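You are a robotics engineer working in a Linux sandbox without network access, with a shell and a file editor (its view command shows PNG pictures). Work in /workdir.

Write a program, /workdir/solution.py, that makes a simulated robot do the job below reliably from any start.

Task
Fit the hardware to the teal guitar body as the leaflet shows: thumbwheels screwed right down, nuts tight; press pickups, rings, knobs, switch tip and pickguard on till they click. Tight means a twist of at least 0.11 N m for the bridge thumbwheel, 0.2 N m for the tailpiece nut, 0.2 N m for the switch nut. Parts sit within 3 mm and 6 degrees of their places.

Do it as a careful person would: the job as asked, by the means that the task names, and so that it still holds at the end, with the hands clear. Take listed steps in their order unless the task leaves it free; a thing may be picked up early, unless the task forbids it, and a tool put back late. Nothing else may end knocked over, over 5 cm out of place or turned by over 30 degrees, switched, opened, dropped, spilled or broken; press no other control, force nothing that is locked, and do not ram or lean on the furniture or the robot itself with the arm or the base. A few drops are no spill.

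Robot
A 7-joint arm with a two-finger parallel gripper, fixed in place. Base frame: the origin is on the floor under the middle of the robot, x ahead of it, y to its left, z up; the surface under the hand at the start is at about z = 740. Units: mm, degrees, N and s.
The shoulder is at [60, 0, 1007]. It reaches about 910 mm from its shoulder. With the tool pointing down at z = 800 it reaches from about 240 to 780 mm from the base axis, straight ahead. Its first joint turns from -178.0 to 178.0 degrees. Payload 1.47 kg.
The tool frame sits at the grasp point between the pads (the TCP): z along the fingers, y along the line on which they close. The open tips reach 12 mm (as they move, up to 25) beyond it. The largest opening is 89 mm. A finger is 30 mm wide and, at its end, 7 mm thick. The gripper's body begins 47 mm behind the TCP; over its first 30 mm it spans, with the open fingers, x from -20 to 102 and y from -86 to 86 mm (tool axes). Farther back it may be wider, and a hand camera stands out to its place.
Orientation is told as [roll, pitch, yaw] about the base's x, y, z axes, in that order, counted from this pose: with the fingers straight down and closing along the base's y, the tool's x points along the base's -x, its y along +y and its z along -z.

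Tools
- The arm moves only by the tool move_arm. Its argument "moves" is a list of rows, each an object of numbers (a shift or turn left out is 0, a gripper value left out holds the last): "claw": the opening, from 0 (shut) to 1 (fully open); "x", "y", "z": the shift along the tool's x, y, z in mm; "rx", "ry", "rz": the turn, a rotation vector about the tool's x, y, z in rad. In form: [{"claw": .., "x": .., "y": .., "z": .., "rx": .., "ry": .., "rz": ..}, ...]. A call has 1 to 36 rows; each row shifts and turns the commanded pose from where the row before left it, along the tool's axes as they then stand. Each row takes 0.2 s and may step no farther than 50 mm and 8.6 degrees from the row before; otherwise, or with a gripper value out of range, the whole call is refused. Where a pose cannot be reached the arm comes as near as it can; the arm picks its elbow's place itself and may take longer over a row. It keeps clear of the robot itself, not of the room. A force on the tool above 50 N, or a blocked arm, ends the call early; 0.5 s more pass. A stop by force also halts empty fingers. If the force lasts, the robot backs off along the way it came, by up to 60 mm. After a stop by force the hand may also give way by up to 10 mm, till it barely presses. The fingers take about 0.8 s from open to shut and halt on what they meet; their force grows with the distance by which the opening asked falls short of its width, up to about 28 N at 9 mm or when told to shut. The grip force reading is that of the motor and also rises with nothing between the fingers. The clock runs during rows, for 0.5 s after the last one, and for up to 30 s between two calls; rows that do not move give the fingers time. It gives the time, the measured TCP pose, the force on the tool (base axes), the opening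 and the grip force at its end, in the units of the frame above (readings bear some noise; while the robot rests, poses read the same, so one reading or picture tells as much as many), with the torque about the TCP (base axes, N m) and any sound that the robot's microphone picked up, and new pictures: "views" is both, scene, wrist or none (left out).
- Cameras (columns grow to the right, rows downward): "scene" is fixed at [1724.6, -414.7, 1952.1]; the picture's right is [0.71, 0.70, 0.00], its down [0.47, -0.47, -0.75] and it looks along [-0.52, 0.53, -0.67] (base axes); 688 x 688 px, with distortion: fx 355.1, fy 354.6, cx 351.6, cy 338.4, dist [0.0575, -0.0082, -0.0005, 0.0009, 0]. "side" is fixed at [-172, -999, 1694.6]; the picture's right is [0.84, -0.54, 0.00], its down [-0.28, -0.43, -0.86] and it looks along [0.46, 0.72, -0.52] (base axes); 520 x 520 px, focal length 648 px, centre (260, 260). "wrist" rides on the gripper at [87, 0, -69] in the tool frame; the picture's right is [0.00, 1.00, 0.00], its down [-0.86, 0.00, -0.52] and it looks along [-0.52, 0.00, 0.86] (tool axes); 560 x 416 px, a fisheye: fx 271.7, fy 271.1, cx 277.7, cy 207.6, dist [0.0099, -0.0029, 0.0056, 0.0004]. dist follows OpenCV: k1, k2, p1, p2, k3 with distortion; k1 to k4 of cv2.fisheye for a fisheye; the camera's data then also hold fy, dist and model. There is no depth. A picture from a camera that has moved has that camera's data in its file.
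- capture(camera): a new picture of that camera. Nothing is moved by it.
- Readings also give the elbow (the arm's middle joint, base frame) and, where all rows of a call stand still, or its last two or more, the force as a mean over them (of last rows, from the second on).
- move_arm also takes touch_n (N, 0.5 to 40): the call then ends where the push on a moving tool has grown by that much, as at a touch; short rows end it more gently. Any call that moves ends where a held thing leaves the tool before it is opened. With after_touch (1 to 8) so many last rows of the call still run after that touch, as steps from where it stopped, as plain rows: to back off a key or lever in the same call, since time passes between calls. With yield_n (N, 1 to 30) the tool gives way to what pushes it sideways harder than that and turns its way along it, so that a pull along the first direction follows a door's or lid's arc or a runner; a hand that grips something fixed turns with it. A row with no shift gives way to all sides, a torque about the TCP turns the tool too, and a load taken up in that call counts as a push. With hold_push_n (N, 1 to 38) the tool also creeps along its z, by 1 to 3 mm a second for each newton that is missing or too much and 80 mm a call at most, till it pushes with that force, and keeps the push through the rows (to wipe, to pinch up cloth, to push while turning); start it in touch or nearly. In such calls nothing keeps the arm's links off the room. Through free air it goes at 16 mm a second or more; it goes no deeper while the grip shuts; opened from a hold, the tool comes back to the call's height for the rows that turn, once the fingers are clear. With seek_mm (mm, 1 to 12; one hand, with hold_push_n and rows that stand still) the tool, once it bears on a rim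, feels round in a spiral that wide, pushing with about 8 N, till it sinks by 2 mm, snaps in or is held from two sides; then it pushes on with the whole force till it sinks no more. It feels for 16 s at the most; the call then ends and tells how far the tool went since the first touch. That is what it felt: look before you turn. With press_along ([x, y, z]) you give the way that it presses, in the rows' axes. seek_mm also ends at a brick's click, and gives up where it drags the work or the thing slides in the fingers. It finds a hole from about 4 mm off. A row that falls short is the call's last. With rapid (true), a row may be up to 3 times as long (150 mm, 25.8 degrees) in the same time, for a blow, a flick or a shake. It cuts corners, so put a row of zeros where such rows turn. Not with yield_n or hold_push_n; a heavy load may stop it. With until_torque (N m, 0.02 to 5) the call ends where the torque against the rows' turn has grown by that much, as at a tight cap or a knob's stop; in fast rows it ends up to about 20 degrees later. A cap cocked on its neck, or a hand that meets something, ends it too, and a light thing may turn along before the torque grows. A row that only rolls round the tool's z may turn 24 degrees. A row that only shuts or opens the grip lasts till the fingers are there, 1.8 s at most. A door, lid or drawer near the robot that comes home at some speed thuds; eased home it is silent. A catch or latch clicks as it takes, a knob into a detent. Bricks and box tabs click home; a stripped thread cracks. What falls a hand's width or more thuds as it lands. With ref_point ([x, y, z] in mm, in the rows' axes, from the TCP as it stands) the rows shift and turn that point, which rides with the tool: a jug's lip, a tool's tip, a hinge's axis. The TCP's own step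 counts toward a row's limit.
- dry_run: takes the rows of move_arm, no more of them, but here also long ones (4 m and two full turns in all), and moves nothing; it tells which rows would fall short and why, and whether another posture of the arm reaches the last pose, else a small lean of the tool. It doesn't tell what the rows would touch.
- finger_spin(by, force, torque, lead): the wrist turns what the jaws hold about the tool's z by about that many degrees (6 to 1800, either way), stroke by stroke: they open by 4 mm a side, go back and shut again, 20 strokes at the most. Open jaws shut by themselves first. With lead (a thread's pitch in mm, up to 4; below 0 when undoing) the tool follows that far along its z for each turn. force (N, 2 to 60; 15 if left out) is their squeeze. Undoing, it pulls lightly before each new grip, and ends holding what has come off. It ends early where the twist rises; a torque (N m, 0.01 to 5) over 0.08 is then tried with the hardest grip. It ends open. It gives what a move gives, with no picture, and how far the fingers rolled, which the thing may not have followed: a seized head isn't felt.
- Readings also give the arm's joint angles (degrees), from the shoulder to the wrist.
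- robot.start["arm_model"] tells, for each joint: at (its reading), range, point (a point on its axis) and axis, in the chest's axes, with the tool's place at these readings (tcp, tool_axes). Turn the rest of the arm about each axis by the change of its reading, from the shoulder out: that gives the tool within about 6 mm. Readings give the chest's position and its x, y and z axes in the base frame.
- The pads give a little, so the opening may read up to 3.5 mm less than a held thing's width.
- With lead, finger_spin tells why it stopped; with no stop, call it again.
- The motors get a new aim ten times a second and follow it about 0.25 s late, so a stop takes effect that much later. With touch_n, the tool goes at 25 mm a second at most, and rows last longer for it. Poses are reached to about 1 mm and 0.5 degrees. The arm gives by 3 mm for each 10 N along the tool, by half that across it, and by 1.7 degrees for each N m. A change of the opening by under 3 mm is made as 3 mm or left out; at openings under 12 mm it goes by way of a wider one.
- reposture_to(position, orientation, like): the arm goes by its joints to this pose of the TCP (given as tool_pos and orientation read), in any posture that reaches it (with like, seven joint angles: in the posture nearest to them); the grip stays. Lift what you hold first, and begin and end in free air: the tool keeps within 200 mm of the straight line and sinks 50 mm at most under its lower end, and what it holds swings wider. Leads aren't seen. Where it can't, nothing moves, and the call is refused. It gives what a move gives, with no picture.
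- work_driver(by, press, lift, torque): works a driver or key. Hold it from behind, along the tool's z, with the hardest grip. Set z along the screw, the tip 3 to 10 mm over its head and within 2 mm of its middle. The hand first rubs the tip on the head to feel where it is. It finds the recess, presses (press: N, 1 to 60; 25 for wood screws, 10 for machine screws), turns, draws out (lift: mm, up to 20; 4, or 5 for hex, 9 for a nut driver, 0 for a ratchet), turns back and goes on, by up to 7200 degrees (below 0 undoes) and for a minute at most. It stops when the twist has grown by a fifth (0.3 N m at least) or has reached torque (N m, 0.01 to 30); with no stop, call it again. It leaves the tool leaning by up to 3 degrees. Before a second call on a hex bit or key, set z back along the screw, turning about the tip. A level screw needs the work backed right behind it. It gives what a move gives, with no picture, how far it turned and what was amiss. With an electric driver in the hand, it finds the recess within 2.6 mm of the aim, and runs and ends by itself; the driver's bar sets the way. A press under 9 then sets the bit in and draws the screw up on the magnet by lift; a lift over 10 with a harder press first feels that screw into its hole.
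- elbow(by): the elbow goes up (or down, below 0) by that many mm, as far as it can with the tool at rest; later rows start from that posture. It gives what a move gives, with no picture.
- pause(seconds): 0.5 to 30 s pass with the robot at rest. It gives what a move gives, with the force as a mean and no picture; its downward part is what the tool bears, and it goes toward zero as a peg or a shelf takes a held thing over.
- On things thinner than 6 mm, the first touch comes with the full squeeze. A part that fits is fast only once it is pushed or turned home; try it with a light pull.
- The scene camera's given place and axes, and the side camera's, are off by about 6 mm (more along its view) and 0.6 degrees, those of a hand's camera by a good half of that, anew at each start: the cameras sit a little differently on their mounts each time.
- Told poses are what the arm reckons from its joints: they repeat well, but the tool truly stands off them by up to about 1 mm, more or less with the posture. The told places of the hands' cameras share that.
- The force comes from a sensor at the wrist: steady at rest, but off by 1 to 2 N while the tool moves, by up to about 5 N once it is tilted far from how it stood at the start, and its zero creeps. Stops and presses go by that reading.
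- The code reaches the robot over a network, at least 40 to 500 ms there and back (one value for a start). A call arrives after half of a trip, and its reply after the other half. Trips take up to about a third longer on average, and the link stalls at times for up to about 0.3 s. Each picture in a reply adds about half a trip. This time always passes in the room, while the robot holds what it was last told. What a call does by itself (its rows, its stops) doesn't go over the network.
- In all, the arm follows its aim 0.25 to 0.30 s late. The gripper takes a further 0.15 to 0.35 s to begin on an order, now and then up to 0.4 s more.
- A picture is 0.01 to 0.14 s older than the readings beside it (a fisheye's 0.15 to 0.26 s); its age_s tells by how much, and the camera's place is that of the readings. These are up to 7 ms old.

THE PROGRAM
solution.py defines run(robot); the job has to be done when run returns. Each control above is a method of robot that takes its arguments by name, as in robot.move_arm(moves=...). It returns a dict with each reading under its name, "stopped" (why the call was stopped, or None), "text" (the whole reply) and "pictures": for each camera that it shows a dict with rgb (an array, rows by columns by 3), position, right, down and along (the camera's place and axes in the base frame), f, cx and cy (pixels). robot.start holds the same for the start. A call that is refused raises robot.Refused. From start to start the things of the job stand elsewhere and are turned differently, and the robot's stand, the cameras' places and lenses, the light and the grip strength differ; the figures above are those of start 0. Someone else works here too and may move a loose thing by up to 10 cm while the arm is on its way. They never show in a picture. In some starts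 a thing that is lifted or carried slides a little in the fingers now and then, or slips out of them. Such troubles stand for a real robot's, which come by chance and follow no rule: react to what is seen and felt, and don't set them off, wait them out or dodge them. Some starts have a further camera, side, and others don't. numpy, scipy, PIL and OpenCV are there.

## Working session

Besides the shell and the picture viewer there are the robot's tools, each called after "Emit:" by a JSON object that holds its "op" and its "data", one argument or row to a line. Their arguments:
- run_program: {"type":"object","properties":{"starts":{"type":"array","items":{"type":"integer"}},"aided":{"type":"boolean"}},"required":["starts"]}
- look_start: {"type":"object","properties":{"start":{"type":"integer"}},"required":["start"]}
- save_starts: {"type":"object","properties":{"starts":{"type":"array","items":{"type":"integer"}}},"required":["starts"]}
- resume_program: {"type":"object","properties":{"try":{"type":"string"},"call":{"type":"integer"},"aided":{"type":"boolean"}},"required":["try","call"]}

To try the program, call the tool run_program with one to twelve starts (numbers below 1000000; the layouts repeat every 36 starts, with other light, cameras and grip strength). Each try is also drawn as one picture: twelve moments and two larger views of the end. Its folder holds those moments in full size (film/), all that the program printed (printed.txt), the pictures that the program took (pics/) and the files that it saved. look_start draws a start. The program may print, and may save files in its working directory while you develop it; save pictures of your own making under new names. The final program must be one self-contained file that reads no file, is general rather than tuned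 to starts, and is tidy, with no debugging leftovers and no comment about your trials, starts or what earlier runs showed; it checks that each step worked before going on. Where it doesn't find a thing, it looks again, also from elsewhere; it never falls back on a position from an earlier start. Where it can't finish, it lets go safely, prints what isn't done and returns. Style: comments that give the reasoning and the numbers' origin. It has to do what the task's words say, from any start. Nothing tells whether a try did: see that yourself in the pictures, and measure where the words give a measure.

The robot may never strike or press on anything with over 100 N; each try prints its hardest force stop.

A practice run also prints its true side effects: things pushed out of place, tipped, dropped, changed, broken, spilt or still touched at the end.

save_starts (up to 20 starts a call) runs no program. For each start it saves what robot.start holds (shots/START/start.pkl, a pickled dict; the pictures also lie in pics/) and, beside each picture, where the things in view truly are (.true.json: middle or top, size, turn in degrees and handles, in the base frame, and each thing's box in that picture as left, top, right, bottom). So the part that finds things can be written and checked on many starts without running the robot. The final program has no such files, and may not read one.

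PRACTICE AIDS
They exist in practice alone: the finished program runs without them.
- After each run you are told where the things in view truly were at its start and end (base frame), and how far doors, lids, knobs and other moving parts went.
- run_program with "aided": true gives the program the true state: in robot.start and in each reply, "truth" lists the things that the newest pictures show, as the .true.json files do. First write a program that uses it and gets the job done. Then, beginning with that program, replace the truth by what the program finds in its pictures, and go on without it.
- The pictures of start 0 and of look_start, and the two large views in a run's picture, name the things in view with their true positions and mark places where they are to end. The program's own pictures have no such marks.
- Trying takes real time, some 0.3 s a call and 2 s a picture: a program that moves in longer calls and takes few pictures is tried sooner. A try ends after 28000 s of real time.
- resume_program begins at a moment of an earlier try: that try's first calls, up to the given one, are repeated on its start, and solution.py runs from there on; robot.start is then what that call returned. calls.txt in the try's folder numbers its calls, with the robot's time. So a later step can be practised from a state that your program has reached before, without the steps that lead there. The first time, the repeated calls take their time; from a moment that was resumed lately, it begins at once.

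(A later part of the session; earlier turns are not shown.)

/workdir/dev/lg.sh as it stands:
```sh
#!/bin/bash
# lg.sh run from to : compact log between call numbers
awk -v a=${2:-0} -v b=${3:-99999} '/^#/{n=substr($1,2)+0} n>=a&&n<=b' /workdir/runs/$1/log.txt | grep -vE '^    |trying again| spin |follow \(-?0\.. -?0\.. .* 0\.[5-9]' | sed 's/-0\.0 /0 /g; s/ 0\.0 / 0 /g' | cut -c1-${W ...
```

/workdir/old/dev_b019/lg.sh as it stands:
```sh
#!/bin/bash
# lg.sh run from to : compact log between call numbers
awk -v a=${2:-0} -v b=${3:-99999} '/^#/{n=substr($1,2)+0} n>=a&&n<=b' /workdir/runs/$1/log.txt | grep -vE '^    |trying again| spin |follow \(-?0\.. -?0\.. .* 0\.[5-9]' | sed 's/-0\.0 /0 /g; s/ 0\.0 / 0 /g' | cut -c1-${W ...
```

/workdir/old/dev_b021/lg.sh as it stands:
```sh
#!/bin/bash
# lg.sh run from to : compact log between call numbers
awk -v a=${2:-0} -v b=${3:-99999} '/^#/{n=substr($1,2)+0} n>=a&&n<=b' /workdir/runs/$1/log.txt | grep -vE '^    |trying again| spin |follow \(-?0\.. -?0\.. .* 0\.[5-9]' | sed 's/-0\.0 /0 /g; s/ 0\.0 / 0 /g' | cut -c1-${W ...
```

```bash
cd /workdir; cat dev/p8_scene.py
```

```text
from p7_find import *

# The outline of the body's top in its own frame (neck towards -y), traced from close pictures.
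OUTLINE = np.array([
    (-104, 167), (-128, 140), (-140, 90), (-133, 31), (-117, -28), (-113, -80), (-115, -124), (-107, -150), (-98, -160),
    (-68, -148), (-46, -153), (-30, -193), (-27, -194), (-25, -134), (27, -134), (28, -194), (47, -164), (68, -166),
    (88, -190), (106, -183), (117, -137), (102, -46), (102, -23), (123, 49), (130, 87), (128, 116), (116, 147),
    (92, 170), (60, 182), (6, 189), (-52, 185), (-81, 178)], float)
STRAP_BUTTON = Shape([block(14, 18, -30, -12, (0, 196))])
BOX = 822.0   # rim of the box beside the trays


def outline_map(chart, B, value, corner=(0, 0)):
    points = cells(apply(B, np.c_[OUTLINE, 0 * OUTLINE[:, 0]])) - corner
    return cv2.fillPoly(chart, [np.round(points).astype(np.int32)], value)


def match_body(pics):
    """A rough pose of the body: its outline, less the bare wood of the cavities, laid over the teal."""
    maps, seen = mosaic(pics, TOP, ["teal"])
    chart, best = (maps["teal"] - 0.4) * seen, (0, None)
    for yaw in range(-180, 180, 3):
        B = pose(np.r_[GRID[115, 115], TOP], turn(Z, yaw))
        mask = outline_map(np.zeros((231, 231), np.float32), B, 1)
        for y, w in CAVITIES:
            cv2.fillConvexPoly(mask, np.round(cells(apply(B, rect(71, w, 0, (0, y))))).astype(np.int32), -1)
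        score = cv2.filter2D(chart.astype(np.float32), -1, mask, borderType=cv2.BORDER_CONSTANT)
        if score.max() > best[0]:
            best = score.max(), pose(np.r_[GRID[np.unravel_index(score.argmax(), score.shape)], TOP], B[:3, :3])
    # Half of the top in view scores some 6000.
    return best[1] if best[0] > 2500 else None


def middle(part):
    return apply(part.T, SHAPES[part.kind].middle)


def flat(T, centre):
    """The pose, turned upright about a point of its own."""
    R = align(T[:3, 2], Z) @ T[:3, :3]
    return pose(apply(T, centre) - R @ centre, R)


class Scene:
    """What is known of the bench: the body, the parts on it, the loose parts and the lie of the land."""

    def __init__(self, arm):
        self.arm, self.B = arm, None
        self.fitted, self.loose = [], []
        self.land = np.full(GRID.shape[:2], BENCH)
        self.stale = True   # whether things may lie where they haven't been seen
        self.bumps = []   # (shape, pose) of fingertips that met something unforeseen

    def assembly(self):
        return [(SHAPES[kind], self.B @ D) for kind, D in self.fitted]

    def placed(self):
        return [Part(kind, self.B @ D, 1, 1, 1) for kind, D in self.fitted]

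    def find_body(self):
        """Finds the body by its colour, then by its posts and cavities; the first time, these also place the camera."""
        arm, first = self.arm, self.B is None
        pics = [arm.look()] if first else []
        if first:
            # The bench between the robot and the work is bare: its wood is the reference for all colours.
            bare = np.dstack([GRID[10:85:3, 195:445:3], np.full((25, 84), BENCH)])
            arm.eye.wood = np.median(log_colour(pics[0].sample(pics[0].rgb, pics[0].project(bare))), (0, 1))
        for y in (0, 0, 200, -200):
            if y or not pics:
                pics = arm.orbit(np.array((520, y, BENCH)), 260)
            rough = match_body(pics)
            if rough is not None:
                pics = arm.orbit(apply(rough, (-35, 30, 0)), 125, (-135, -45, 45, 135))
                if self.fit_body(pics, [rough, match_body(pics)], first):
                    return
            pics = []
        raise Trouble("the body isn't found")

    def whole(self):
        """The body with all that is fitted to it, as one shape."""
        return joined([(BODY, np.eye(4))] + [(SHAPES[kind], D) for kind, D in self.fitted])

    def fit_body(self, pics, guesses, calibrate):
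        eye, shape, tries = self.arm.eye, self.whole(), []
        for B, shift in itertools.product([B for B in guesses if B is not None], [(0, 0, 0), *rect(10, 10, 0)]):
            if calibrate:
                eye.mount = MOUNT
            found = fit(pics, shape, shifted(B, shift), (14, 10, 8, 6, 4, 3, 2, 2), (20, 20, 0.2, 0.3, 0.3, 10),
                        eye=eye if calibrate else None)
            tries.append((found, eye.mount))
        found, eye.mount = max(tries, key=lambda t: t[0].quality)
        note("body", found.T, found.quality, eye.mount)
        if found.quality > LIKELY:
            self.B = found.T
        return found.quality > LIKELY

    def follow_body(self, pics, others=()):
        """The body lies loose: checks that it is still there, and takes up small shifts.

        With its parts it matches to 0.5 or better, and to under 0.3 when it has moved. As these have play,
        the body's own posts and cavities have the last word on its pose.
        """
        sigma = (3, 3, 0.05, 0.05, 0.05, 0.5)
        found = fit(pics, self.whole(), self.B, (6, 4, 3, 2, 2), sigma, others=others)
        note("follow", inv(self.B) @ found.T, found.quality)
        if found.quality > 0.37:
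            self.B = fit(pics, BODY, found.T, (3, 2, 2), sigma, others=self.assembly() + list(others)).T
        return found.quality > 0.37

    def survey(self, wanted, look_number=0):
        """Pictures of the whole bench from above, and the wanted parts in them; each new look is from elsewhere."""
        arm, pics = self.arm, []
        dx, dy = [(0, 0), (40, -50), (-40, 50)][look_number % 3]
        for x, y in ((430, -330), (630, -330), (430, 0), (575, 0), (430, 330), (630, 330)):
            pics += arm.orbit(np.array((x + dx * (x < 500), self.B[1, 3] + y + dy * np.sign(y), BENCH + 5)), 215)
        if not self.follow_body(pics[6:12]):
            self.find_body()
        maps, _ = mosaic(pics, TRAY + 4, set(COLOURS.values()) | {"dark", "wood", "teal", "felt"})
        raised, bulky, free = zones(maps)
        self.chart_land(raised, bulky)
        # Beyond the trays stand a box and a tray of leads, one of which has a plug just like the switch tip.
        x, y = np.moveaxis(GRID - self.B[:2, 3], -1, 0)
        inside = np.abs(y) < np.where(x < -160, 590, 480)
        body = outline_map(np.zeros(x.shape), self.B, 1)
        top, mat = cv2.dilate(body, patch(24)), cv2.dilate(1.0 * (self.land == MAT), patch(30)) * (1 - body)
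        near = inside * np.max([free, top, mat], 0)
        # What still lies as it was last seen is kept: a close look has told more of it than these pictures do.
        self.loose = [part for part in self.loose if self.still_there(pics, part)]
        self.stale, doubtful = False, []
        # What has slipped out of the hand may also lie on the mat, on the body or in a cavity, or across posts and
        # fitted parts; a long part may lean on any of these.
        for area, floors, slopes in ((inside * free, (BENCH, MAT, TRAY), (0,)), (mat, (BENCH, MAT), (0,)),
                                     (top, np.add(TOP, (-12, 0, 4)), (0,)), (top, np.add(TOP, (10, 16, 22)), (0,)),
                                     (near, np.add(TOP, (-7, 0, 7, 14)), SLOPES), (near, np.add(TOP, (-35, -28, -21, -14)), SLOPES)):
            missing = wanted - collections.Counter(part.kind for part in self.loose)
            if missing:
                known = self.placed() + self.loose
                maps, _ = mosaic(pics, np.median(floors) + 7, {"dark", *(COLOURS[kind] for kind in missing)})
                area = without(area, [part for part in known if part.kind in missing or floors[0] < TRAY])
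                for part in identify(pics, maps, area, missing, floors, known, slopes):
                    (self.loose if part.quality > SURE else doubtful).append(part)
        # A doubtful match is worth a close look as long as its kind is wanted.
        missing = wanted - collections.Counter(part.kind for part in self.loose)
        for part in sorted(doubtful, key=lambda part: -part.quality):
            if part.kind in missing and not clashes(part, self.loose):
                self.loose.append(part)
        note("survey", *[f"\n    {p.kind} {middle(p).round().tolist()} tilt {angle(p.T[:3, 2], Z):.0f} q {p.quality:.2f} {p.hue:.2f}" for p in self.loose], "missing", dict(wanted - collections.Counter(p.kind for p in self.loose)))

    @staticmethod
    def still_there(pics, part):
        found = refit(best_views(pics, middle(part)), part.kind, part.T)
        return found.quality > 0.45 and gap(found.T, part.T)[0] < 3

    def chart_land(self, raised, bulky):
        x, y = np.moveaxis(GRID - self.B[:2, 3], -1, 0)
        # The body's cork mat ends 20 mm beyond it. Round a tray's felt runs a wooden rim, 5 mm wide.
        land = np.where(cv2.dilate(raised, patch(4)) > 0, MAT, BENCH)
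        land[cv2.dilate(raised * (np.abs(y) > 222), patch(12)) > 0] = TRAY
        leaflet = (bulky > 0) & (x > 140) & (np.abs(y) < 330)
        land[(cv2.morphologyEx(bulky, cv2.MORPH_CLOSE, patch(100)) > 0) & (np.abs(y) > 330)] = BOX
        if leaflet.any():
            # The leaflet leans back by 1 in 4 from its foot.
            foot = x[leaflet].min() - 4
            sides = y[leaflet & (x < foot + 35)]
            behind = (x > foot) & (y > sides.min() - 6) & (y < sides.max() + 6)
            land[behind] = BENCH + 4 * (x[behind] - foot)
        self.land = land
        self.arm.tall = np.dstack([GRID, land])[::3, ::3][land[::3, ::3] > CRUISE]

    def heights(self, skip=None):
        """A height map of the bench with all that is on it."""
        chart = outline_map(self.land.copy(), self.B, TOP)
        for y, w in CAVITIES:
            cv2.fillConvexPoly(chart, np.round(cells(apply(self.B, rect(67, w - 4, 0, (0, y))))).astype(np.int32), TOP - 12)
        loose = [(SHAPES[p.kind], p.T) for p in self.loose if p is not skip]
        for shape, T in [(BODY, self.B), (STRAP_BUTTON, self.B)] + self.assembly() + loose + self.bumps:
            paint(chart, shape, T)
        return chart

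    def obstacles(self, point, skip=None):
        """Points of the height map round a place: all within reach of the fingers, fewer farther out."""
        points = np.dstack([GRID, self.heights(skip)])
        distance = np.abs(GRID - point[:2]).max(2)
        points_far = points[::4, ::4][(distance[::4, ::4] > 75) & (distance[::4, ::4] < 280)]
        return np.r_[points[distance <= 75], points_far]

    def clearing(self):
        """The roomiest place on the bare bench in front of the robot."""
        room = np.minimum(ndimage.distance_transform_edt(self.heights() < BENCH + 1) * CELL, 110)
        score = room - 0.15 * np.linalg.norm((GRID - (400, 0)) * (6, 1), axis=2)
        return np.r_[GRID[np.unravel_index(score.argmax(), score.shape)], BENCH]

    def close_look(self, part):
        """The part's pose from close by, or None if it isn't there any more."""
        point, kind = middle(part), part.kind
        pics = self.arm.orbit(point)
        slope = 90 - angle(part.T[:3, 0], Z) if kind not in ROUND else 0
        if 6 < abs(slope) < 45:
            level = align(part.T[:3, 0], part.T[:3, 0] * (1, 1, 0)) @ part.T[:3, :3]
            floors = point[2] + ((SHAPES[kind].points - SHAPES[kind].middle) @ level[2]).min() + np.array((-5, 0, 5))
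            found = search(pics, kind, point, floors, 21, slopes=(-slope, 0, slope))
        else:
            foot = apply(part.T, SHAPES[kind].points)[:, 2].min()
            floors = footings(kind, (BENCH, MAT, TRAY)) if foot < TRAY + 4 else np.add(foot, (-4, 0, 4))
            found = search(pics, kind, point, floors, 10)
        known = max((refit(pics, kind, shifted(part.T, by)) for by in (0 * Z, *rect(7, 7, 0))), key=lambda p: p.quality)
        placed = self.placed()
        best = max([p for p in found if not clashes(p, placed)] + [known], key=lambda p: p.merit)
        if clashes(best, placed):
            return None
        note("close", kind, best.T, best.quality, best.hue, "known", known.quality, known.hue)
        # Metal that mirrors the bench or lies in deep shade loses its colour, so clear edges alone bear out a known pose.
        sound = [p for p in (best, known) if p.quality > LIKELY and p.hue > 0.35 or p is known and p.quality > SURE]
        if not sound:
            return None
        best = max(sound, key=lambda p: p.quality) if known.quality > SURE else sound[0]
        if kind.endswith(("pickup", "ring")):
            return best._replace(T=right_way_up(pics, kind, best.T))
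        if kind in TWO_FACED:
            return best._replace(T=max((best.T, turned_over(kind, best.T)), key=lambda T: T[:3, 2] @ part.T[:3, 2]))
        return best
```

```bash
cd /workdir; W=200 dev/lg.sh 023_start541 0 330 | head -90
```

```text
#10 t10 body (614.1 -73.6 784.0 0.1 0.1 0.1) 0.80 (87.1 3.0 -67.6 -31.2 0 90.0)
#10 t10 ===== pickguard real 37 cpu 9 MB 156
#52 t64 survey 
#52 t64 truth pickguard 
#61 t107 close pickguard (702.1 -425.8 759.9 0.3 0.2 90.1) 0.78 0.99 known 0.78 0.99
#61 t107 plan pickguard 1.25 [8.6] 8 (702.0 -418.4 779.4 180.0 -20.0 -89.9) (535.2 -159.3 812.3 179.9 -19.9 -89.9)
#67 t119 still (0.4 0 -0.1 -0.7 0 0.1) 0.88
#71 t124 down 0.58 [8.2] [0.1 0.9 -0.6]
#72 t126 gripped 41.80
#76 t134 DROP pickguard 0.73 [611.5 -277.9 862.1]
#76 t134 TROUBLE dropped on purpose
#83 t141 inspect pickguard (0.2 0.1 8.7 -0.3 -1.3 1.2) 0.14 0.10
#125 t190 survey 
#125 t190 truth pickguard 
#133 t209 close pickguard (624.4 -309.7 762.1 -6.9 -14.5 100.0) 0.76 0.99 known 0.76 0.99
#133 t209 plan pickguard 0.78 [8.6] 8 (621.9 -308.9 782.0 -173.3 4.5 -81.2) (535.2 -160.7 811.9 179.9 -10.0 -89.9)
#139 t219 still (0.5 0.5 -0.3 -0.8 0.3 -0.2) 0.78
#143 t225 down 0.29 [8.3] [0 0.1 0.5]
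#144 t227 gripped 42.10
#148 t234 DROP pickguard 0.56 [519.5 -133.7 862.2]
#148 t234 TROUBLE dropped on purpose
#155 t241 inspect pickguard (0.4 -0.2 11.3 -2.5 -3.5 1.7) 0.16 0.61
#197 t289 survey 
#197 t289 truth pickguard 
#207 t310 close pickguard (809.3 -248.2 744.7 -178.2 -0.3 88.7) 0.49 0.83 known 0.47 0.80
#207 t310 slide pickguard 6.00
#207 t310 slide pickguard -15.00
#207 t310 TROUBLE the pickguard can't be taken as it lies
#251 t376 survey 
#251 t376 truth pickguard 
#261 t394 close pickguard (809.5 -238.3 744.4 -177.3 -0.4 88.5) 0.49 0.86 known 0.49 0.81
#261 t394 slide pickguard 6.00
#261 t394 slide pickguard -15.00
#261 t394 TROUBLE the pickguard can't be taken as it lies
#305 t459 survey 
#305 t459 truth pickguard 
#312 t479 close pickguard (522.6 -160.2 792.5 -18.5 0.1 94.2) 0.75 0.99 known 0.75 0.99
#312 t479 plan pickguard 2.04 [3.3] 8 (514.9 -157.7 814.8 -161.5 -0.1 -85.8) (535.2 -163.8 816.2 180.0 0.1 -89.9)
#317 t486 still (0.2 0.4 -0.1 -1.9 0 0.0) 0.79
#324 t496 down 0.40 [3.9] [-0.7 0.1 0.3]
#325 t498 gripped 42.10
#329 t504 DROP pickguard 0.49 [550.6 -169.0 866.4]
#329 t504 TROUBLE dropped on purpose
```

```bash
cd /workdir; W=170 dev/lg.sh 023_start541 330 1400 | grep -vE 'truth|still|down' | head -120; cat dev/p7_find.py
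```

```text
#336 t512 inspect pickguard (-1.2 -0.3 9.6 -0.2 -0.9 2.0) 0.15 0.56
#378 t559 survey 
#385 t577 close pickguard (551.7 -171.1 792.1 19.5 0 85.8) 0.77 0.99 known 0.77 0.99
#385 t577 plan pickguard 5.12 [1.7] 8 (558.6 -162.5 815.6 165.4 -4.8 -92.9) (533.2 -157.6 817.0 -175.0 -4.9 -90.4)
#397 t595 move_arm p=[561.9 -164.3 820.1] F=[-0.4 -0.5 -0.2] w=0.0 stopped in row 4: the held thing left the tool
#397 t595 gripped 0.00
#398 t597 TROUBLE the fingers didn't close on the pickguard's sides
#442 t646 survey 
#449 t664 close pickguard (556.6 -174.0 792.1 19.5 0 88.2) 0.77 0.99 known 0.76 0.99
#449 t664 plan pickguard 3.24 [2.4] 8 (565.4 -163.1 815.9 160.4 -4.7 -90.1) (535.5 -155.6 818.0 180.0 -4.9 -89.9)
#461 t686 move_arm p=[565.1 -164.2 814.5] F=[-1.2 0.2 1.2] w=0.0 stopped in row 3: the held thing left the tool
#461 t686 gripped 0.00
#462 t687 TROUBLE the fingers didn't close on the pickguard's sides
#506 t736 survey 
#513 t754 close pickguard (543.0 -175.5 792.3 19.9 0 90.2) 0.76 0.99 known 0.76 0.99
#513 t754 plan pickguard 7.24 [1.5] 8 (545.9 -172.5 812.6 173.0 0 -89.9) (530.6 -163.7 814.6 -167.0 0.1 -90.0)
#522 t772 gripped 41.80
#528 t781 DROP pickguard 0.82 [530.9 -163.4 847.3]
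#528 t781 TROUBLE dropped on purpose
#536 t791 follow (3.0 -0.7 0 0 0 0.6) 0.82
#536 t791 inspect pickguard (1.1 0 10.6 -1.1 -1.7 1.9) 0.21 0.83
#578 t838 survey 
#588 t858 close pickguard (809.5 -248.3 744.6 -178.2 -0.2 88.5) 0.49 0.82 known 0.40 0.77
#588 t858 slide pickguard 6.00
#588 t858 slide pickguard -15.00
#588 t858 TROUBLE the pickguard can't be taken as it lies
#632 t919 survey 
#642 t936 close pickguard (809.6 -238.6 744.3 -177.5 -0.3 88.5) 0.48 0.86 known 0.49 0.82
#642 t936 slide pickguard 6.00
#642 t936 slide pickguard -15.00
#642 t936 TROUBLE the pickguard can't be taken as it lies
#686 t997 survey 
#693 t1014 close pickguard (542.9 -168.5 793.3 5.4 -1.2 105.5) 0.73 0.98 known 0.72 0.98
#693 t1014 plan pickguard 0.89 [6.9] 8 (543.6 -163.9 813.8 174.6 -3.8 -74.0) (539.2 -163.5 813.0 180.0 -4.9 -89.3)
#703 t1030 gripped 42.10
#707 t1034 TROUBLE the pickguard is stuck
#716 t1044 inspect pickguard (-1.2 -0.6 2.8 0.3 1.2 3.0) 0.22 0.91
#758 t1091 survey 
#768 t1114 close pickguard (809.3 -248.2 744.2 -177.9 -0.5 88.8) 0.49 0.83 known 0.37 0.78
#768 t1114 slide pickguard 6.00
#768 t1114 slide pickguard -15.00
#768 t1114 TROUBLE the pickguard can't be taken as it lies
#812 t1182 survey 
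#822 t1199 close pickguard (809.4 -241.8 744.5 178.2 0 -94.8) 0.46 0.89 known 0.50 0.81
#822 t1199 slide pickguard 6.00
#822 t1199 slide pickguard -15.00
#822 t1199 TROUBLE the pickguard can't be taken as it lies
#866 t1267 survey 
#876 t1285 close pickguard (809.1 -242.1 745.0 178.3 -0.3 -94.9) 0.47 0.89 known 0.47 0.89
#876 t1285 slide pickguard 6.00
#876 t1285 slide pickguard -15.00
#876 t1285 TROUBLE the pickguard can't be taken as it lies
#920 t1356 survey 
#930 t1378 close pickguard (808.4 -265.7 747.0 -175.9 -0.1 -95.1) 0.50 0.77 known 0.33 0.76
#930 t1378 slide pickguard 6.00
#930 t1378 slide pickguard -15.00
#930 t1378 TROUBLE the pickguard can't be taken as it lies
#974 t1445 survey 
#984 t1463 close pickguard (808.9 -265.8 746.7 -175.0 0 -95.2) 0.49 0.77 known 0.49 0.77
#984 t1463 slide pickguard 6.00
#984 t1463 slide pickguard -15.00
#984 t1463 TROUBLE the pickguard can't be taken as it lies
#1028 t1529 survey 
#1038 t1547 close pickguard (808.9 -266.5 746.2 -176.4 0.2 -95.0) 0.50 0.78 known 0.49 0.76
#1038 t1547 slide pickguard 6.00
#1038 t1547 slide pickguard -15.00
#1038 t1547 TROUBLE the pickguard can't be taken as it lies
#1082 t1615 survey 
#1092 t1633 close pickguard (808.4 -265.8 746.9 -176.4 0 -95.0) 0.48 0.77 known 0.48 0.77
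#1092 t1633 slide pickguard 6.00
#1092 t1633 slide pickguard -15.00
#1092 t1633 TROUBLE the pickguard can't be taken as it lies
#1136 t1700 survey 
#1146 t1718 close pickguard (808.4 -265.5 746.6 -177.2 -0.7 -95.6) 0.48 0.77 known 0.48 0.75
#1146 t1718 slide pickguard 6.00
#1146 t1718 slide pickguard -15.00
#1146 t1718 TROUBLE the pickguard can't be taken as it lies
#1190 t1784 survey 
#1200 t1802 close pickguard (808.5 -265.9 746.2 -177.7 -0.3 -95.2) 0.49 0.78 known 0.50 0.77
#1200 t1802 slide pickguard 6.00
#1200 t1802 slide pickguard -15.00
#1200 t1802 TROUBLE the pickguard can't be taken as it lies
#1244 t1870 survey 
#1254 t1887 close pickguard (808.9 -262.2 746.3 -176.4 -0.2 -95.0) 0.46 0.78 known 0.45 0.76
#1254 t1887 slide pickguard 6.00
#1254 t1887 slide pickguard -15.00
#1254 t1887 TROUBLE the pickguard can't be taken as it lies
#1298 t1953 survey 
#1308 t1971 close pickguard (809.2 -249.5 744.6 -178.2 -0.1 88.3) 0.49 0.82 known 0.48 0.78
#1308 t1971 slide pickguard 6.00
#1308 t1971 slide pickguard -15.00
#1308 t1971 TROUBLE the pickguard can't be taken as it lies
#1352 t2039 survey 
#1362 t2057 close pickguard (809.7 -238.2 744.5 -177.6 0 88.2) 0.49 0.86 known 0.50 0.81
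#1362 t2057 slide pickguard 6.00
#1362 t2057 slide pickguard -15.00
#1362 t2057 TROUBLE the pickguard can't be taken as it lies
#1363 t2075 OVER
#1366 t2080 END []
from p6_grasp import *

BENCH, MAT, TRAY, TOP = 740.0, 744.0, 748.0, 784.0
COLOURS = {"thumbwheel": "pale", "tailpiece nut": "gold", "switch nut": "plain", "knob": "plain",
           "switch tip": "orange", "tailpiece": "gold", "bridge": "pale gold", "bridge pickup": "plain",
           "middle pickup": "pale", "neck pickup": "gold", "ring": "cream", "control plate": "pale", "pickguard": "pale"}
COUNTS = {"thumbwheel": 2, "tailpiece nut": 2, "knob": 3, "ring": 2}
# How a part may lie: turns about its own x (the long axis, or a diameter) from upright.
RESTS = {"thumbwheel": (0, 20, 40, 65, 90), "switch nut": (0, 20, 40, 65, 90),
         "tailpiece nut": (0, 20, 40, 65, 90, 115, 155, 180), "knob": (0, 20, 40, 70, 90, 110, 155, 180),
         "switch tip": (0, 70, 90, 110, 180), "ring": (0, 12), "control plate": (0,), "pickguard": (0, -20, 20, 180),
         "middle pickup": (0, 20, 70, 90, 110, 180)}
ROUND = ("thumbwheel", "switch nut", "tailpiece nut", "knob", "switch tip")
# These look the same from above and below, but go on one way up only.
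TWO_FACED = ("thumbwheel", "switch nut")
SLOPES = (-27, -18, -9, 0, 9, 18, 27, 90)
Part = collections.namedtuple("Part", "kind T quality hue merit")
LIKELY, SURE = 0.42, 0.5


@functools.lru_cache(None)
def lies(kind):
    """Orientations to try, so close together that no corner moves by over 4.5 mm between two."""
    radius = np.linalg.norm(SHAPES[kind].points[:, :2], axis=1).max()
    found = []
    for tilt in RESTS.get(kind, (0, 15, 90, 180)):
        count = 20 * np.sin(np.radians(tilt)) + 1 if kind in ROUND else 2 * np.pi * radius / 4.5
        half = kind not in ROUND + ("control plate", "pickguard") and tilt % 180 == 0
        yaws = np.linspace(0, 180 if half else 360, int(count / (1 + half)), endpoint=False)
        found += [turn(Z, yaw) @ turn(X, tilt) for yaw in yaws]
    return found


def turned_over(kind, T):
    """The pose in which a part fills the same space, upside down."""
    return T @ pose(2 * SHAPES[kind].middle * (0, 1, 1), turn(X, 180))


def judge(pics, kind, found, floors=None):
    """A fit as a Part: its edges must show, its inside must have the part's colour, and it must rest on a floor."""
    core, hues, darkest = apply(found.T, SHAPES[kind].core), [], 1.0
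    for pic in pics:
        pixels = pic.project(core)
        tint = pic.sample(pic.tint, pixels)[pic.clear(core, pixels)]
        if len(tint):
            hues += list(share(COLOURS[kind], tint))
            darkest = min(darkest, np.percentile(tint[:, 2], 25))
    hue = float(np.mean(hues)) if hues else 0.0
    if COLOURS[kind] == "plain":
        # Black parts mirror the lamp and may look grey, but not from all sides.
        hue *= 0.6 + 0.4 * ramp(darkest, -0.6, -1.3)
    merit = found.evidence * hue ** 2
    if floors is not None:
        foot = apply(found.T, SHAPES[kind].points)[:, 2].min()
        merit *= 0.2 + 0.8 * ramp(max(min(floors) - foot, foot - max(floors)), 5, 2)
    return Part(kind, found.T, found.quality, hue, merit)


def refit(pics, kind, T, floors=None):
    """The part, fitted from a pose that is right to some 4 mm and 10 degrees."""
    return judge(pics, kind, fit(pics, SHAPES[kind], T, (4, 3, 2, 2), (4, 4, 4, 10, 10, 10)), floors)


def search(pics, kind, spot, floors, radius=8, keep=6, slopes=(0,)):
    """Fits of a part that lies near a spot, the best first. A slope raises one end and lowers the other."""
    shape = SHAPES[kind]
    steps = np.arange(-radius, radius + 0.1, 2.0 if radius < 12 else 3.0)
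    shifts = np.stack(np.meshgrid(steps, steps, np.subtract(floors, floors[0])), -1).reshape(-1, 3)
    centre, views = np.r_[spot[:2], floors[0] + 8], []
    for pic in pics:
        hue = share(COLOURS[kind], pic.tint)
        edges = pic.grain * (0.3 + 0.7 * cv2.dilate(hue, np.ones((5, 5))))
        moved = np.round(pic.project(centre + shifts) - pic.project(centre)) @ (1, 560)
        views.append((pic, hue.ravel(), edges.ravel(), moved.astype(int)[:, None]))
    seeds = []
    for level, slope in itertools.product(lies(kind), slopes):
        R = turn(np.cross(Z, level[:, 0]), slope) @ level
        T = pose(np.r_[spot[:2], floors[0] - ((shape.points - shape.middle) @ level[2]).min()] - R @ shape.middle, R)
        fits_edges = fits_hue = 0
        for pic, hue, edges, moved in views:
            shown = shape.facing(apply(inv(T), pic.camera[:3, 3]))
            index = shown[::len(shown) // 70 + 1]
            points = shape.points[index]
            pixels, ahead, core = np.split(pic.project(apply(T, np.r_[points, points + 0.1 * shape.spans[index], shape.core[:30]])),
                                           [len(index), 2 * len(index)])
            along = np.conj((unit(ahead - pixels) @ (1, 1j)) ** 2).astype(np.complex64)
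            at = lambda p: (np.round(p) @ (1, 560)).astype(int) + moved
            fits_edges -= (edges.take(at(pixels), mode="clip") @ along).real * np.linalg.norm(shape.spans[shown], axis=1).sum() ** 0.5 / len(index)
            fits_hue += hue.take(at(core), mode="clip").mean(1)
        score = fits_edges * fits_hue ** 2
        seeds.append((score.max(), shifted(T, shifts[score.argmax()])))
    seeds.sort(key=lambda seed: -seed[0])
    tilts = [round(T[2, 2], 1 if any(slopes) else 2) for _, T in seeds]
    seeds = [T for k, (_, T) in enumerate(seeds) if k < keep or tilts[:k].count(tilts[k]) < keep // 3]
    floors = (BENCH, max(floors)) if any(slopes) else floors
    parts = [refit(pics, kind, T, floors) for T in seeds]
    # A fit can lock on to a neighbouring edge, so the best one is shaken and fitted again.
    if max(part.quality * part.hue for part in parts) < 0.25:
        keep = 0
    for step in np.random.default_rng(0).normal(size=(2 * keep, 6)) * (2, 2, 3, 0.1, 0.1, 0.05):
        parts.append(refit(pics, kind, nudged(max(parts, key=lambda part: part.merit).T, step), floors))
    return sorted(parts, key=lambda part: -part.merit)


def poles(pics, kind, T):
    """How strongly a pickup's row of poles shows on the face that is its top at T, in each picture of that face."""
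    for pic, y, z in itertools.product(pics, (0,) if kind == "middle pickup" else (-9, 9), (26.6, 27.1, 27.6, 28.1, 28.6)):
        row = apply(T, [(x, y, z) for x in range(-30, 31, 5)])
        if unit(pic.camera[:3, 3] - row[6]) @ T[:3, 2] > 0.15:
            light = pic.sample(pic.tint, pic.project(row))[:, 2]
            yield abs(np.median(light[1::2] - (light[:-1:2] + light[2::2]) / 2))


def screw_heads(pics, T):
    """How much darker than the frame a ring's corners are on the face that is its top at T, in each picture of that face."""
    for pic, corner in itertools.product(pics, rect(76.7, 44.8, 8.5)):
        points = apply(T, np.r_[corner + rect(1.4, 1.4, 0), [corner, corner * (0.83, 1, 1), corner * (1, 0.71, 1)]])
        pixels = pic.project(points)
        if unit(pic.camera[:3, 3] - points[0]) @ T[:3, 2] > 0.3 and pic.clear(points, pixels).all():
            light = pic.sample(pic.tint, pixels)[:, 2]
            yield light[5:].mean() - light[:5].min()


def right_way_up(pics, kind, T):
    """Of the two poses in which a pickup or ring fills the same space, the one whose top bears the marks.

    A face that no picture shows counts as just between bare and marked.
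    """
    def marked(U):
        if kind == "ring":
            return np.median(list(screw_heads(pics, U)) or 0.23)
        return max(poles(pics, kind, U), default=0.5 if kind == "bridge pickup" else 0.07)

    note("marks", marked(T), marked(turned_over(kind, T)))
    return max((T, turned_over(kind, T)), key=marked)


def footings(kind, floors):
    """Heights that a part's lowest point may have over these floors."""
    return np.unique(np.add.outer(floors, (0, STILTS.get(kind, 0))))


CELL = 2.0
GRID = np.stack(np.meshgrid(np.arange(250, 900, CELL), np.arange(-640, 640, CELL), indexing="ij"), -1)


def cells(points):
    """Column and row of points in the bench's maps."""
    return (np.asarray(points)[..., 1::-1] - GRID[0, 0, ::-1]) / CELL


def read(chart, point):
    """A map's value at a point."""
    return chart[tuple(np.clip(np.round(cells(point)[::-1]).astype(int), 0, np.subtract(chart.shape, 1)))]


def patch(diameter):
    size = 2 * round(diameter / CELL / 2) + 1
    return cv2.getStructuringElement(cv2.MORPH_ELLIPSE, (size, size))


def opened(mask, kernel):
    return cv2.morphologyEx(cv2.morphologyEx(mask.astype(np.uint8), cv2.MORPH_CLOSE, patch(4)), cv2.MORPH_OPEN, kernel)


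def regions(mask):
    labels, count = ndimage.label(mask)
    return [labels == k + 1 for k in range(count)]


def zones(maps):
    """Three maps: what stands above the bench, the big pale things among that, and where loose parts are looked for."""
    raised = opened((maps["wood"] < 0.5) | (maps["felt"] > 0.2) | (maps["cream"] > 0.6), np.ones((49, 49), np.uint8))
    felt = opened(maps["felt"] > 0.5, patch(20))
    taken = cv2.morphologyEx((maps["teal"] > 0.5).astype(np.uint8), cv2.MORPH_CLOSE, patch(70))
    bulky = np.zeros_like(taken)
    for region in regions(raised):
        if felt[region].mean() < 0.4:
            taken |= cv2.dilate(region.astype(np.uint8), patch(4)) & (1 - cv2.dilate(felt, patch(80)))
    for region in regions(opened(maps["plain"] > 0.5, patch(12))):
        if region.sum() * CELL ** 2 > 7500:
            bulky |= opened(ndimage.binary_fill_holes(region), patch(36))
    return raised, bulky, (1 - (taken | cv2.dilate(bulky, patch(20)))) * (GRID[..., 0] < 820) * (np.linalg.norm(GRID, axis=2) < 910)


def mosaic(pics, height, colours):
    """For each colour a map of the bench: its mean share in the pictures, laid out on a level."""
    points = np.dstack([GRID, np.broadcast_to(height, GRID.shape[:2])])
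    maps, count = {c: np.zeros(GRID.shape[:2], np.float32) for c in colours}, np.zeros(GRID.shape[:2], np.float32)
    for pic in pics:
        rays = pic.camera[:3, 3] - points
        seen = np.hypot(rays[..., 0], rays[..., 1]) < 1.3 * rays[..., 2]
        pixels = pic.project(points[seen])
        clear = pic.clear(points[seen], pixels)
        seen[seen] = clear
        tint, weight = pic.sample(pic.tint, pixels[clear]), (300 / np.linalg.norm(rays[seen], axis=1)) ** 3
        count[seen] += weight
        for colour in colours:
            maps[colour][seen] += weight * share(colour, tint)
    return {c: m / np.maximum(count, 1e-3) for c, m in maps.items()}, count > 0


def paint(chart, shape, T, value=None):
    """Raises a map, under each piece of a shape, to the value (or else to the piece's top)."""
    for solid in shape.solids:
        corners = apply(T, solid.corners)
        mask = np.zeros(chart.shape, np.uint8)
        cv2.fillConvexPoly(mask, cv2.convexHull(np.round(cells(corners)).astype(np.int32)), 1)
        np.maximum(chart, corners[:, 2].max() if value is None else value, out=chart, where=mask > 0)
    return chart


def without(area, parts):
    """An area's map less the ground that the parts cover."""
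    covered = np.zeros(area.shape)
    for part in parts:
        paint(covered, SHAPES[part.kind], part.T, 1)
    return area * (1 - cv2.dilate(covered, patch(4)))


def likely_spots(maps, area, kind, count):
    """Where the maps show a patch of the part's colour and about its outline, with other colours round it."""
    best, charts = np.full(area.shape, -1.0), [maps[COLOURS[kind]] * area]
    if COLOURS[kind] == "plain":
        charts.append(maps["dark"] * area)   # a black part may lie on a pale one
    for chart, yaw in itertools.product(charts, (0,) if kind in ROUND else range(0, 180, 10)):
        mask = paint(np.zeros((101, 101)), SHAPES[kind], pose(np.r_[GRID[50, 50], 0], turn(Z, yaw)), 1)
        rim = cv2.dilate(mask, patch(14)) - cv2.dilate(mask, patch(4))
        best = np.maximum(best, cv2.filter2D(chart, -1, mask / mask.sum() - 0.8 * rim / rim.sum()))
    spots = []
    while len(spots) < count and best.max() > 0.18:
        spots.append(GRID[np.unravel_index(best.argmax(), best.shape)])
        best[np.linalg.norm(GRID - spots[-1], axis=2) < (16 if kind in ROUND else 25)] = 0
    return spots


def best_views(pics, point, count=4):
    near = sorted(pics, key=lambda pic: np.linalg.norm(pic.camera[:3, 3] - point))
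    around = point + rect(30, 30, 0)
    return [pic for pic in near if pic.clear(around, pic.project(around)).all()][:count]


def clashes(part, others):
    """Whether a fifth of the part lies in or right at one of the others, or the other way round."""
    def within(a, b):
        core = apply(inv(b.T) @ a.T, SHAPES[a.kind].core)
        return np.mean(np.max([s.depth(core) for s in SHAPES[b.kind].solids], 0) > -1) > 0.2

    return any(within(part, other) or within(other, part) for other in others)


# Large parts are told first and wiped from the maps; parts that look alike compete in one round.
ROUNDS = (("control plate", "pickguard", "neck pickup", "ring"), ("tailpiece", "bridge pickup", "middle pickup", "bridge"), ROUND)


def identify(pics, maps, free, wanted, floors, known, slopes=(0,)):
    """Finds up to wanted[kind] parts in the cells that are free, other than the known ones."""
    parts = []
    for kinds in ROUNDS:
        rivals = []
        for kind in (k for k in kinds if wanted.get(k)):
            # Small parts are the easier mimicked by shadows; when little else is wanted there is time for more spots.
            spare = 4 if kind not in ROUND else 7 if len(wanted) > 2 else 22
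            for spot in likely_spots(maps, free, kind, wanted[kind] + spare):
                views = best_views(pics, np.r_[spot, floors[-1]])
                if len(views) > 1:
                    how = (18, 3, slopes) if any(slopes) and kind not in ROUND else (8, 3)
                    rivals.append(search(views, kind, spot, footings(kind, floors), *how)[0])
        for part in sorted(rivals, key=lambda part: -part.merit * part.quality ** 2):
            if (part.quality > LIKELY and part.hue > 0.4 and sum(p.kind == part.kind for p in parts) < wanted[part.kind]
                    and not clashes(part, parts + known)):
                parts.append(part)
                free = without(free, [part])
    return parts
```

```bash
cd /workdir; W=150 dev/lg.sh 023_start542 92 1400 | grep -vE 'truth|still|down|survey' | head -90
```

```text
#92 t162 inspect control plate (0.7 0.5 0.1 0.2 0.1 -0.1) 0.74 0.97
#92 t162 ===== pickguard real 478 cpu 65 MB 288
#100 t173 close pickguard (701.8 -324.9 760.2 0.4 0.3 90.3) 0.71 0.99 known 0.71 0.99
#100 t173 plan pickguard 0.80 [8.6] 8 (701.7 -318.9 779.3 180.0 -10.0 -89.7) (534.5 -59.8 812.1 179.7 -9.9 -89.9)
#111 t196 gripped 41.90
#115 t204 DROP pickguard 0.98 [534.6 -59.3 861.8]
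#115 t204 TROUBLE dropped on purpose
#122 t212 inspect pickguard (-1.1 -0.2 2.0 -1.2 0.2 -0.6) 0.76 0.99
#171 t277 close pickguard (534.6 -67.2 794.7 -0.7 0.1 89.2) 0.75 0.99 known 0.75 0.99
#171 t277 plan pickguard 0.80 [8.6] 8 (534.7 -61.1 813.8 -180.0 -10.0 -90.8) (533.9 -59.7 812.1 179.7 -9.8 -90.0)
#181 t293 gripped 41.90
#184 t299 DROP pickguard 0.02 [534.9 -61.5 840.2]
#184 t299 TROUBLE dropped on purpose
#192 t308 inspect pickguard (-0.6 0 1.8 -1.3 0.3 -0.1) 0.75 0.99
#241 t372 close pickguard (534.5 -66.6 794.7 -0.2 0 89.9) 0.75 0.99 known 0.75 0.99
#241 t372 plan pickguard 0.80 [8.6] 8 (534.5 -60.5 813.8 -180.0 -10.0 -90.1) (534.1 -59.7 812.0 179.7 -9.8 -90.0)
#251 t388 gripped 41.90
#255 t395 DROP pickguard 0.53 [542.9 33.4 861.8]
#255 t395 TROUBLE dropped on purpose
#262 t402 inspect pickguard (-0.6 -1.2 12.2 -6.9 -2.0 0.0) 0.20 0.53
#311 t475 close pickguard (547.7 -28.5 792.2 19.3 -0.1 87.3) 0.72 0.98 known 0.72 0.98
#311 t475 plan pickguard 6.27 [1.6] 8 (552.2 -16.8 814.4 170.6 -4.9 -91.8) (530.4 -54.1 815.3 -170.3 -4.7 -90.9)
#324 t497 gripped 21.60
#325 t500 TROUBLE the fingers didn't close on the pickguard's sides
#376 t570 close pickguard (545.1 -33.7 792.4 19.4 -0.1 91.3) 0.73 0.98 known 0.72 0.98
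#376 t570 plan pickguard 6.18 [1.5] 8 (548.9 -30.6 813.7 170.6 0.1 -88.7) (530.7 -63.0 814.4 -170.4 0.2 -90.0)
#388 t593 gripped 41.90
#394 t602 DROP pickguard 0.81 [531.6 -62.9 844.5]
#394 t602 TROUBLE dropped on purpose
#402 t612 inspect pickguard (-1.0 -2.2 0.2 0.4 -0.1 6.1) 0.72 0.99
#444 t667 follow (-1.0 0.4 0 0 0.0 0.0) 0.69
#451 t680 close pickguard (537.1 -67.1 793.0 1.5 -0.3 96.2) 0.75 1.00 known 0.74 1.00
#451 t680 plan pickguard 0.80 [8.6] 8 (536.4 -61.0 812.1 -180.0 -10.0 -83.8) (534.2 -59.9 812.0 179.6 -9.8 -89.9)
#461 t696 move_arm p=[536.1 -61.5 812.2] F=[-3.0 0.6 0.7] w=41.9 heard: snap
#461 t696 gripped 41.90
#464 t701 TROUBLE the pickguard is stuck
#473 t712 inspect pickguard (-0.9 -0.2 0.5 -0.6 0.3 4.0) 0.73 0.99
#522 t775 close pickguard (536.7 -68.3 793.7 -0.6 -0.2 95.0) 0.75 0.99 known 0.74 0.99
#522 t775 plan pickguard 0.80 [8.6] 8 (536.2 -62.3 812.7 -180.0 -10.0 -85.0) (535.9 -61.1 812.1 179.6 -9.8 -89.0)
#532 t791 move_arm p=[536.9 -61.5 812.5] F=[2.4 1.3 -0.4] w=43.2 heard: pop
#532 t791 gripped 43.20
#537 t798 DROP pickguard 0.70 [513.8 29.8 861.6]
#537 t798 TROUBLE dropped on purpose
#544 t808 follow (-2.9 -0.6 0 0 0 1.0) 0.74
#544 t808 inspect pickguard (-0.3 -0.1 7.9 -1.7 0.7 -0.7) 0.19 0.54
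#593 t875 close pickguard (528.7 -35.5 794.0 -13.2 -3.2 84.8) 0.76 0.99 known 0.76 0.99
#593 t875 plan pickguard 1.33 [5.2] 8 (523.9 -32.5 815.8 -166.8 -1.6 -96.4) (534.0 -65.2 815.3 179.6 -4.8 -87.9)
#603 t891 gripped 41.90
#607 t898 DROP pickguard 0.47 [535.9 -71.4 866.4]
#607 t898 TROUBLE dropped on purpose
#614 t905 inspect pickguard (0.2 -0.6 9.5 6.7 -2.4 -3.6) 0.35 0.82
#663 t978 close pickguard (538.5 -61.3 793.2 -1.4 0 87.1) 0.75 1.00 known 0.75 1.00
#663 t978 plan pickguard 0.80 [8.6] 8 (538.9 -55.2 812.3 -180.0 -10.0 -92.9) (534.0 -62.8 812.0 179.6 -9.8 -87.9)
#672 t992 gripped 41.90
#676 t999 DROP pickguard 0.68 [492.0 -132.1 861.9]
#676 t999 TROUBLE dropped on purpose
#683 t1006 inspect pickguard (0.6 -0.2 11.3 -4.1 -0.8 -0.4) 0.17 0.08
#733 t1077 close pickguard (460.6 -98.6 748.0 179.6 0.1 97.8) 0.69 0.99 known 0.69 0.99
#733 t1077 plan pickguard 16.59 [1.5] 4 (465.8 -138.1 771.5 179.0 -55.1 98.7) (334.2 -20.8 807.8 -180.0 55.0 -120.0)
#747 t1119 gripped 42.90
#765 t1151 close pickguard (334.3 -17.5 748.3 0 -0.1 56.4) 0.65 0.99 known 0.64 1.00
#765 t1151 plan pickguard 0.80 [8.6] 8 (337.7 -12.5 767.4 180.0 -10.0 -123.6) (533.9 -62.8 812.0 179.6 -9.8 -87.9)
#776 t1174 gripped 41.90
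#779 t1179 DROP pickguard 0.05 [338.0 -12.7 809.3]
#779 t1179 TROUBLE dropped on purpose
#788 t1192 inspect pickguard (-0.4 0.1 8.6 -0.6 -2.9 0.5) 0.20 0.11
#838 t1260 close pickguard (332.5 -26.9 747.9 20.0 -0.4 59.1) 0.68 0.99 known 0.68 0.99
#838 t1260 plan pickguard 7.52 [1.5] 8 (338.0 -23.7 769.4 173.0 -4.5 -120.3) (529.5 -63.4 816.2 -167.3 -4.7 -89.0)
#852 t1286 gripped 26.90
#853 t1288 TROUBLE the fingers didn't close on the pickguard's sides
#905 t1363 close pickguard (338.6 -30.6 748.3 20.2 -0.5 62.2) 0.68 1.00 known 0.68 1.00
#905 t1363 plan pickguard 7.10 [1.6] 8 (343.3 -27.9 769.5 172.8 -4.4 -117.2) (529.7 -64.5 816.0 -167.4 -4.7 -89.0)
#919 t1391 gripped 4.00
#920 t1394 TROUBLE the fingers didn't close on the pickguard's sides
#972 t1468 close pickguard (350.1 -37.1 744.1 -179.6 0.2 59.3) 0.64 1.00 known 0.64 1.00
#972 t1468 plan pickguard 15.54 [2.0] 8 (331.6 -68.4 767.4 -179.4 -54.8 58.8) (348.8 84.7 804.9 180.0 55.0 -90.0)
#986 t1502 gripped 42.90
#988 reposture_to REFUSED it found no way there; nothing moved
#1006 t1536 close pickguard (350.7 85.7 748.6 20.0 0.4 87.2) 0.64 0.98 known 0.37 0.96
#1006 t1536 plan pickguard 6.47 [1.6] 8 (354.6 79.8 770.8 170.0 4.5 -93.7) (530.8 -75.0 815.4 -170.4 5.1 -87.1)
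#1020 t1563 gripped 42.40
#1026 t1575 DROP pickguard 0.79 [531.6 -75.2 848.3]
#1026 t1575 TROUBLE dropped on purpose
#1034 t1585 follow (1.4 0 0 0 0 0.1) 0.77
#1034 t1585 inspect pickguard (-0.9 0 0.1 -1.0 0.3 0.5) 0.74 1.00
#1083 t1649 close pickguard (535.9 -70.4 793.6 -1.7 -0.1 92.7) 0.70 1.00 known 0.70 1.00
#1083 t1649 plan pickguard 0.80 [8.6] 8 (535.6 -64.3 812.6 -180.0 -10.0 -87.3) (535.1 -63.2 812.1 179.6 -9.9 -87.6)
#1093 t1665 gripped 41.90
#1098 t1673 DROP pickguard 0.91 [535.7 -63.0 846.6]
#1098 t1673 TROUBLE dropped on purpose
```

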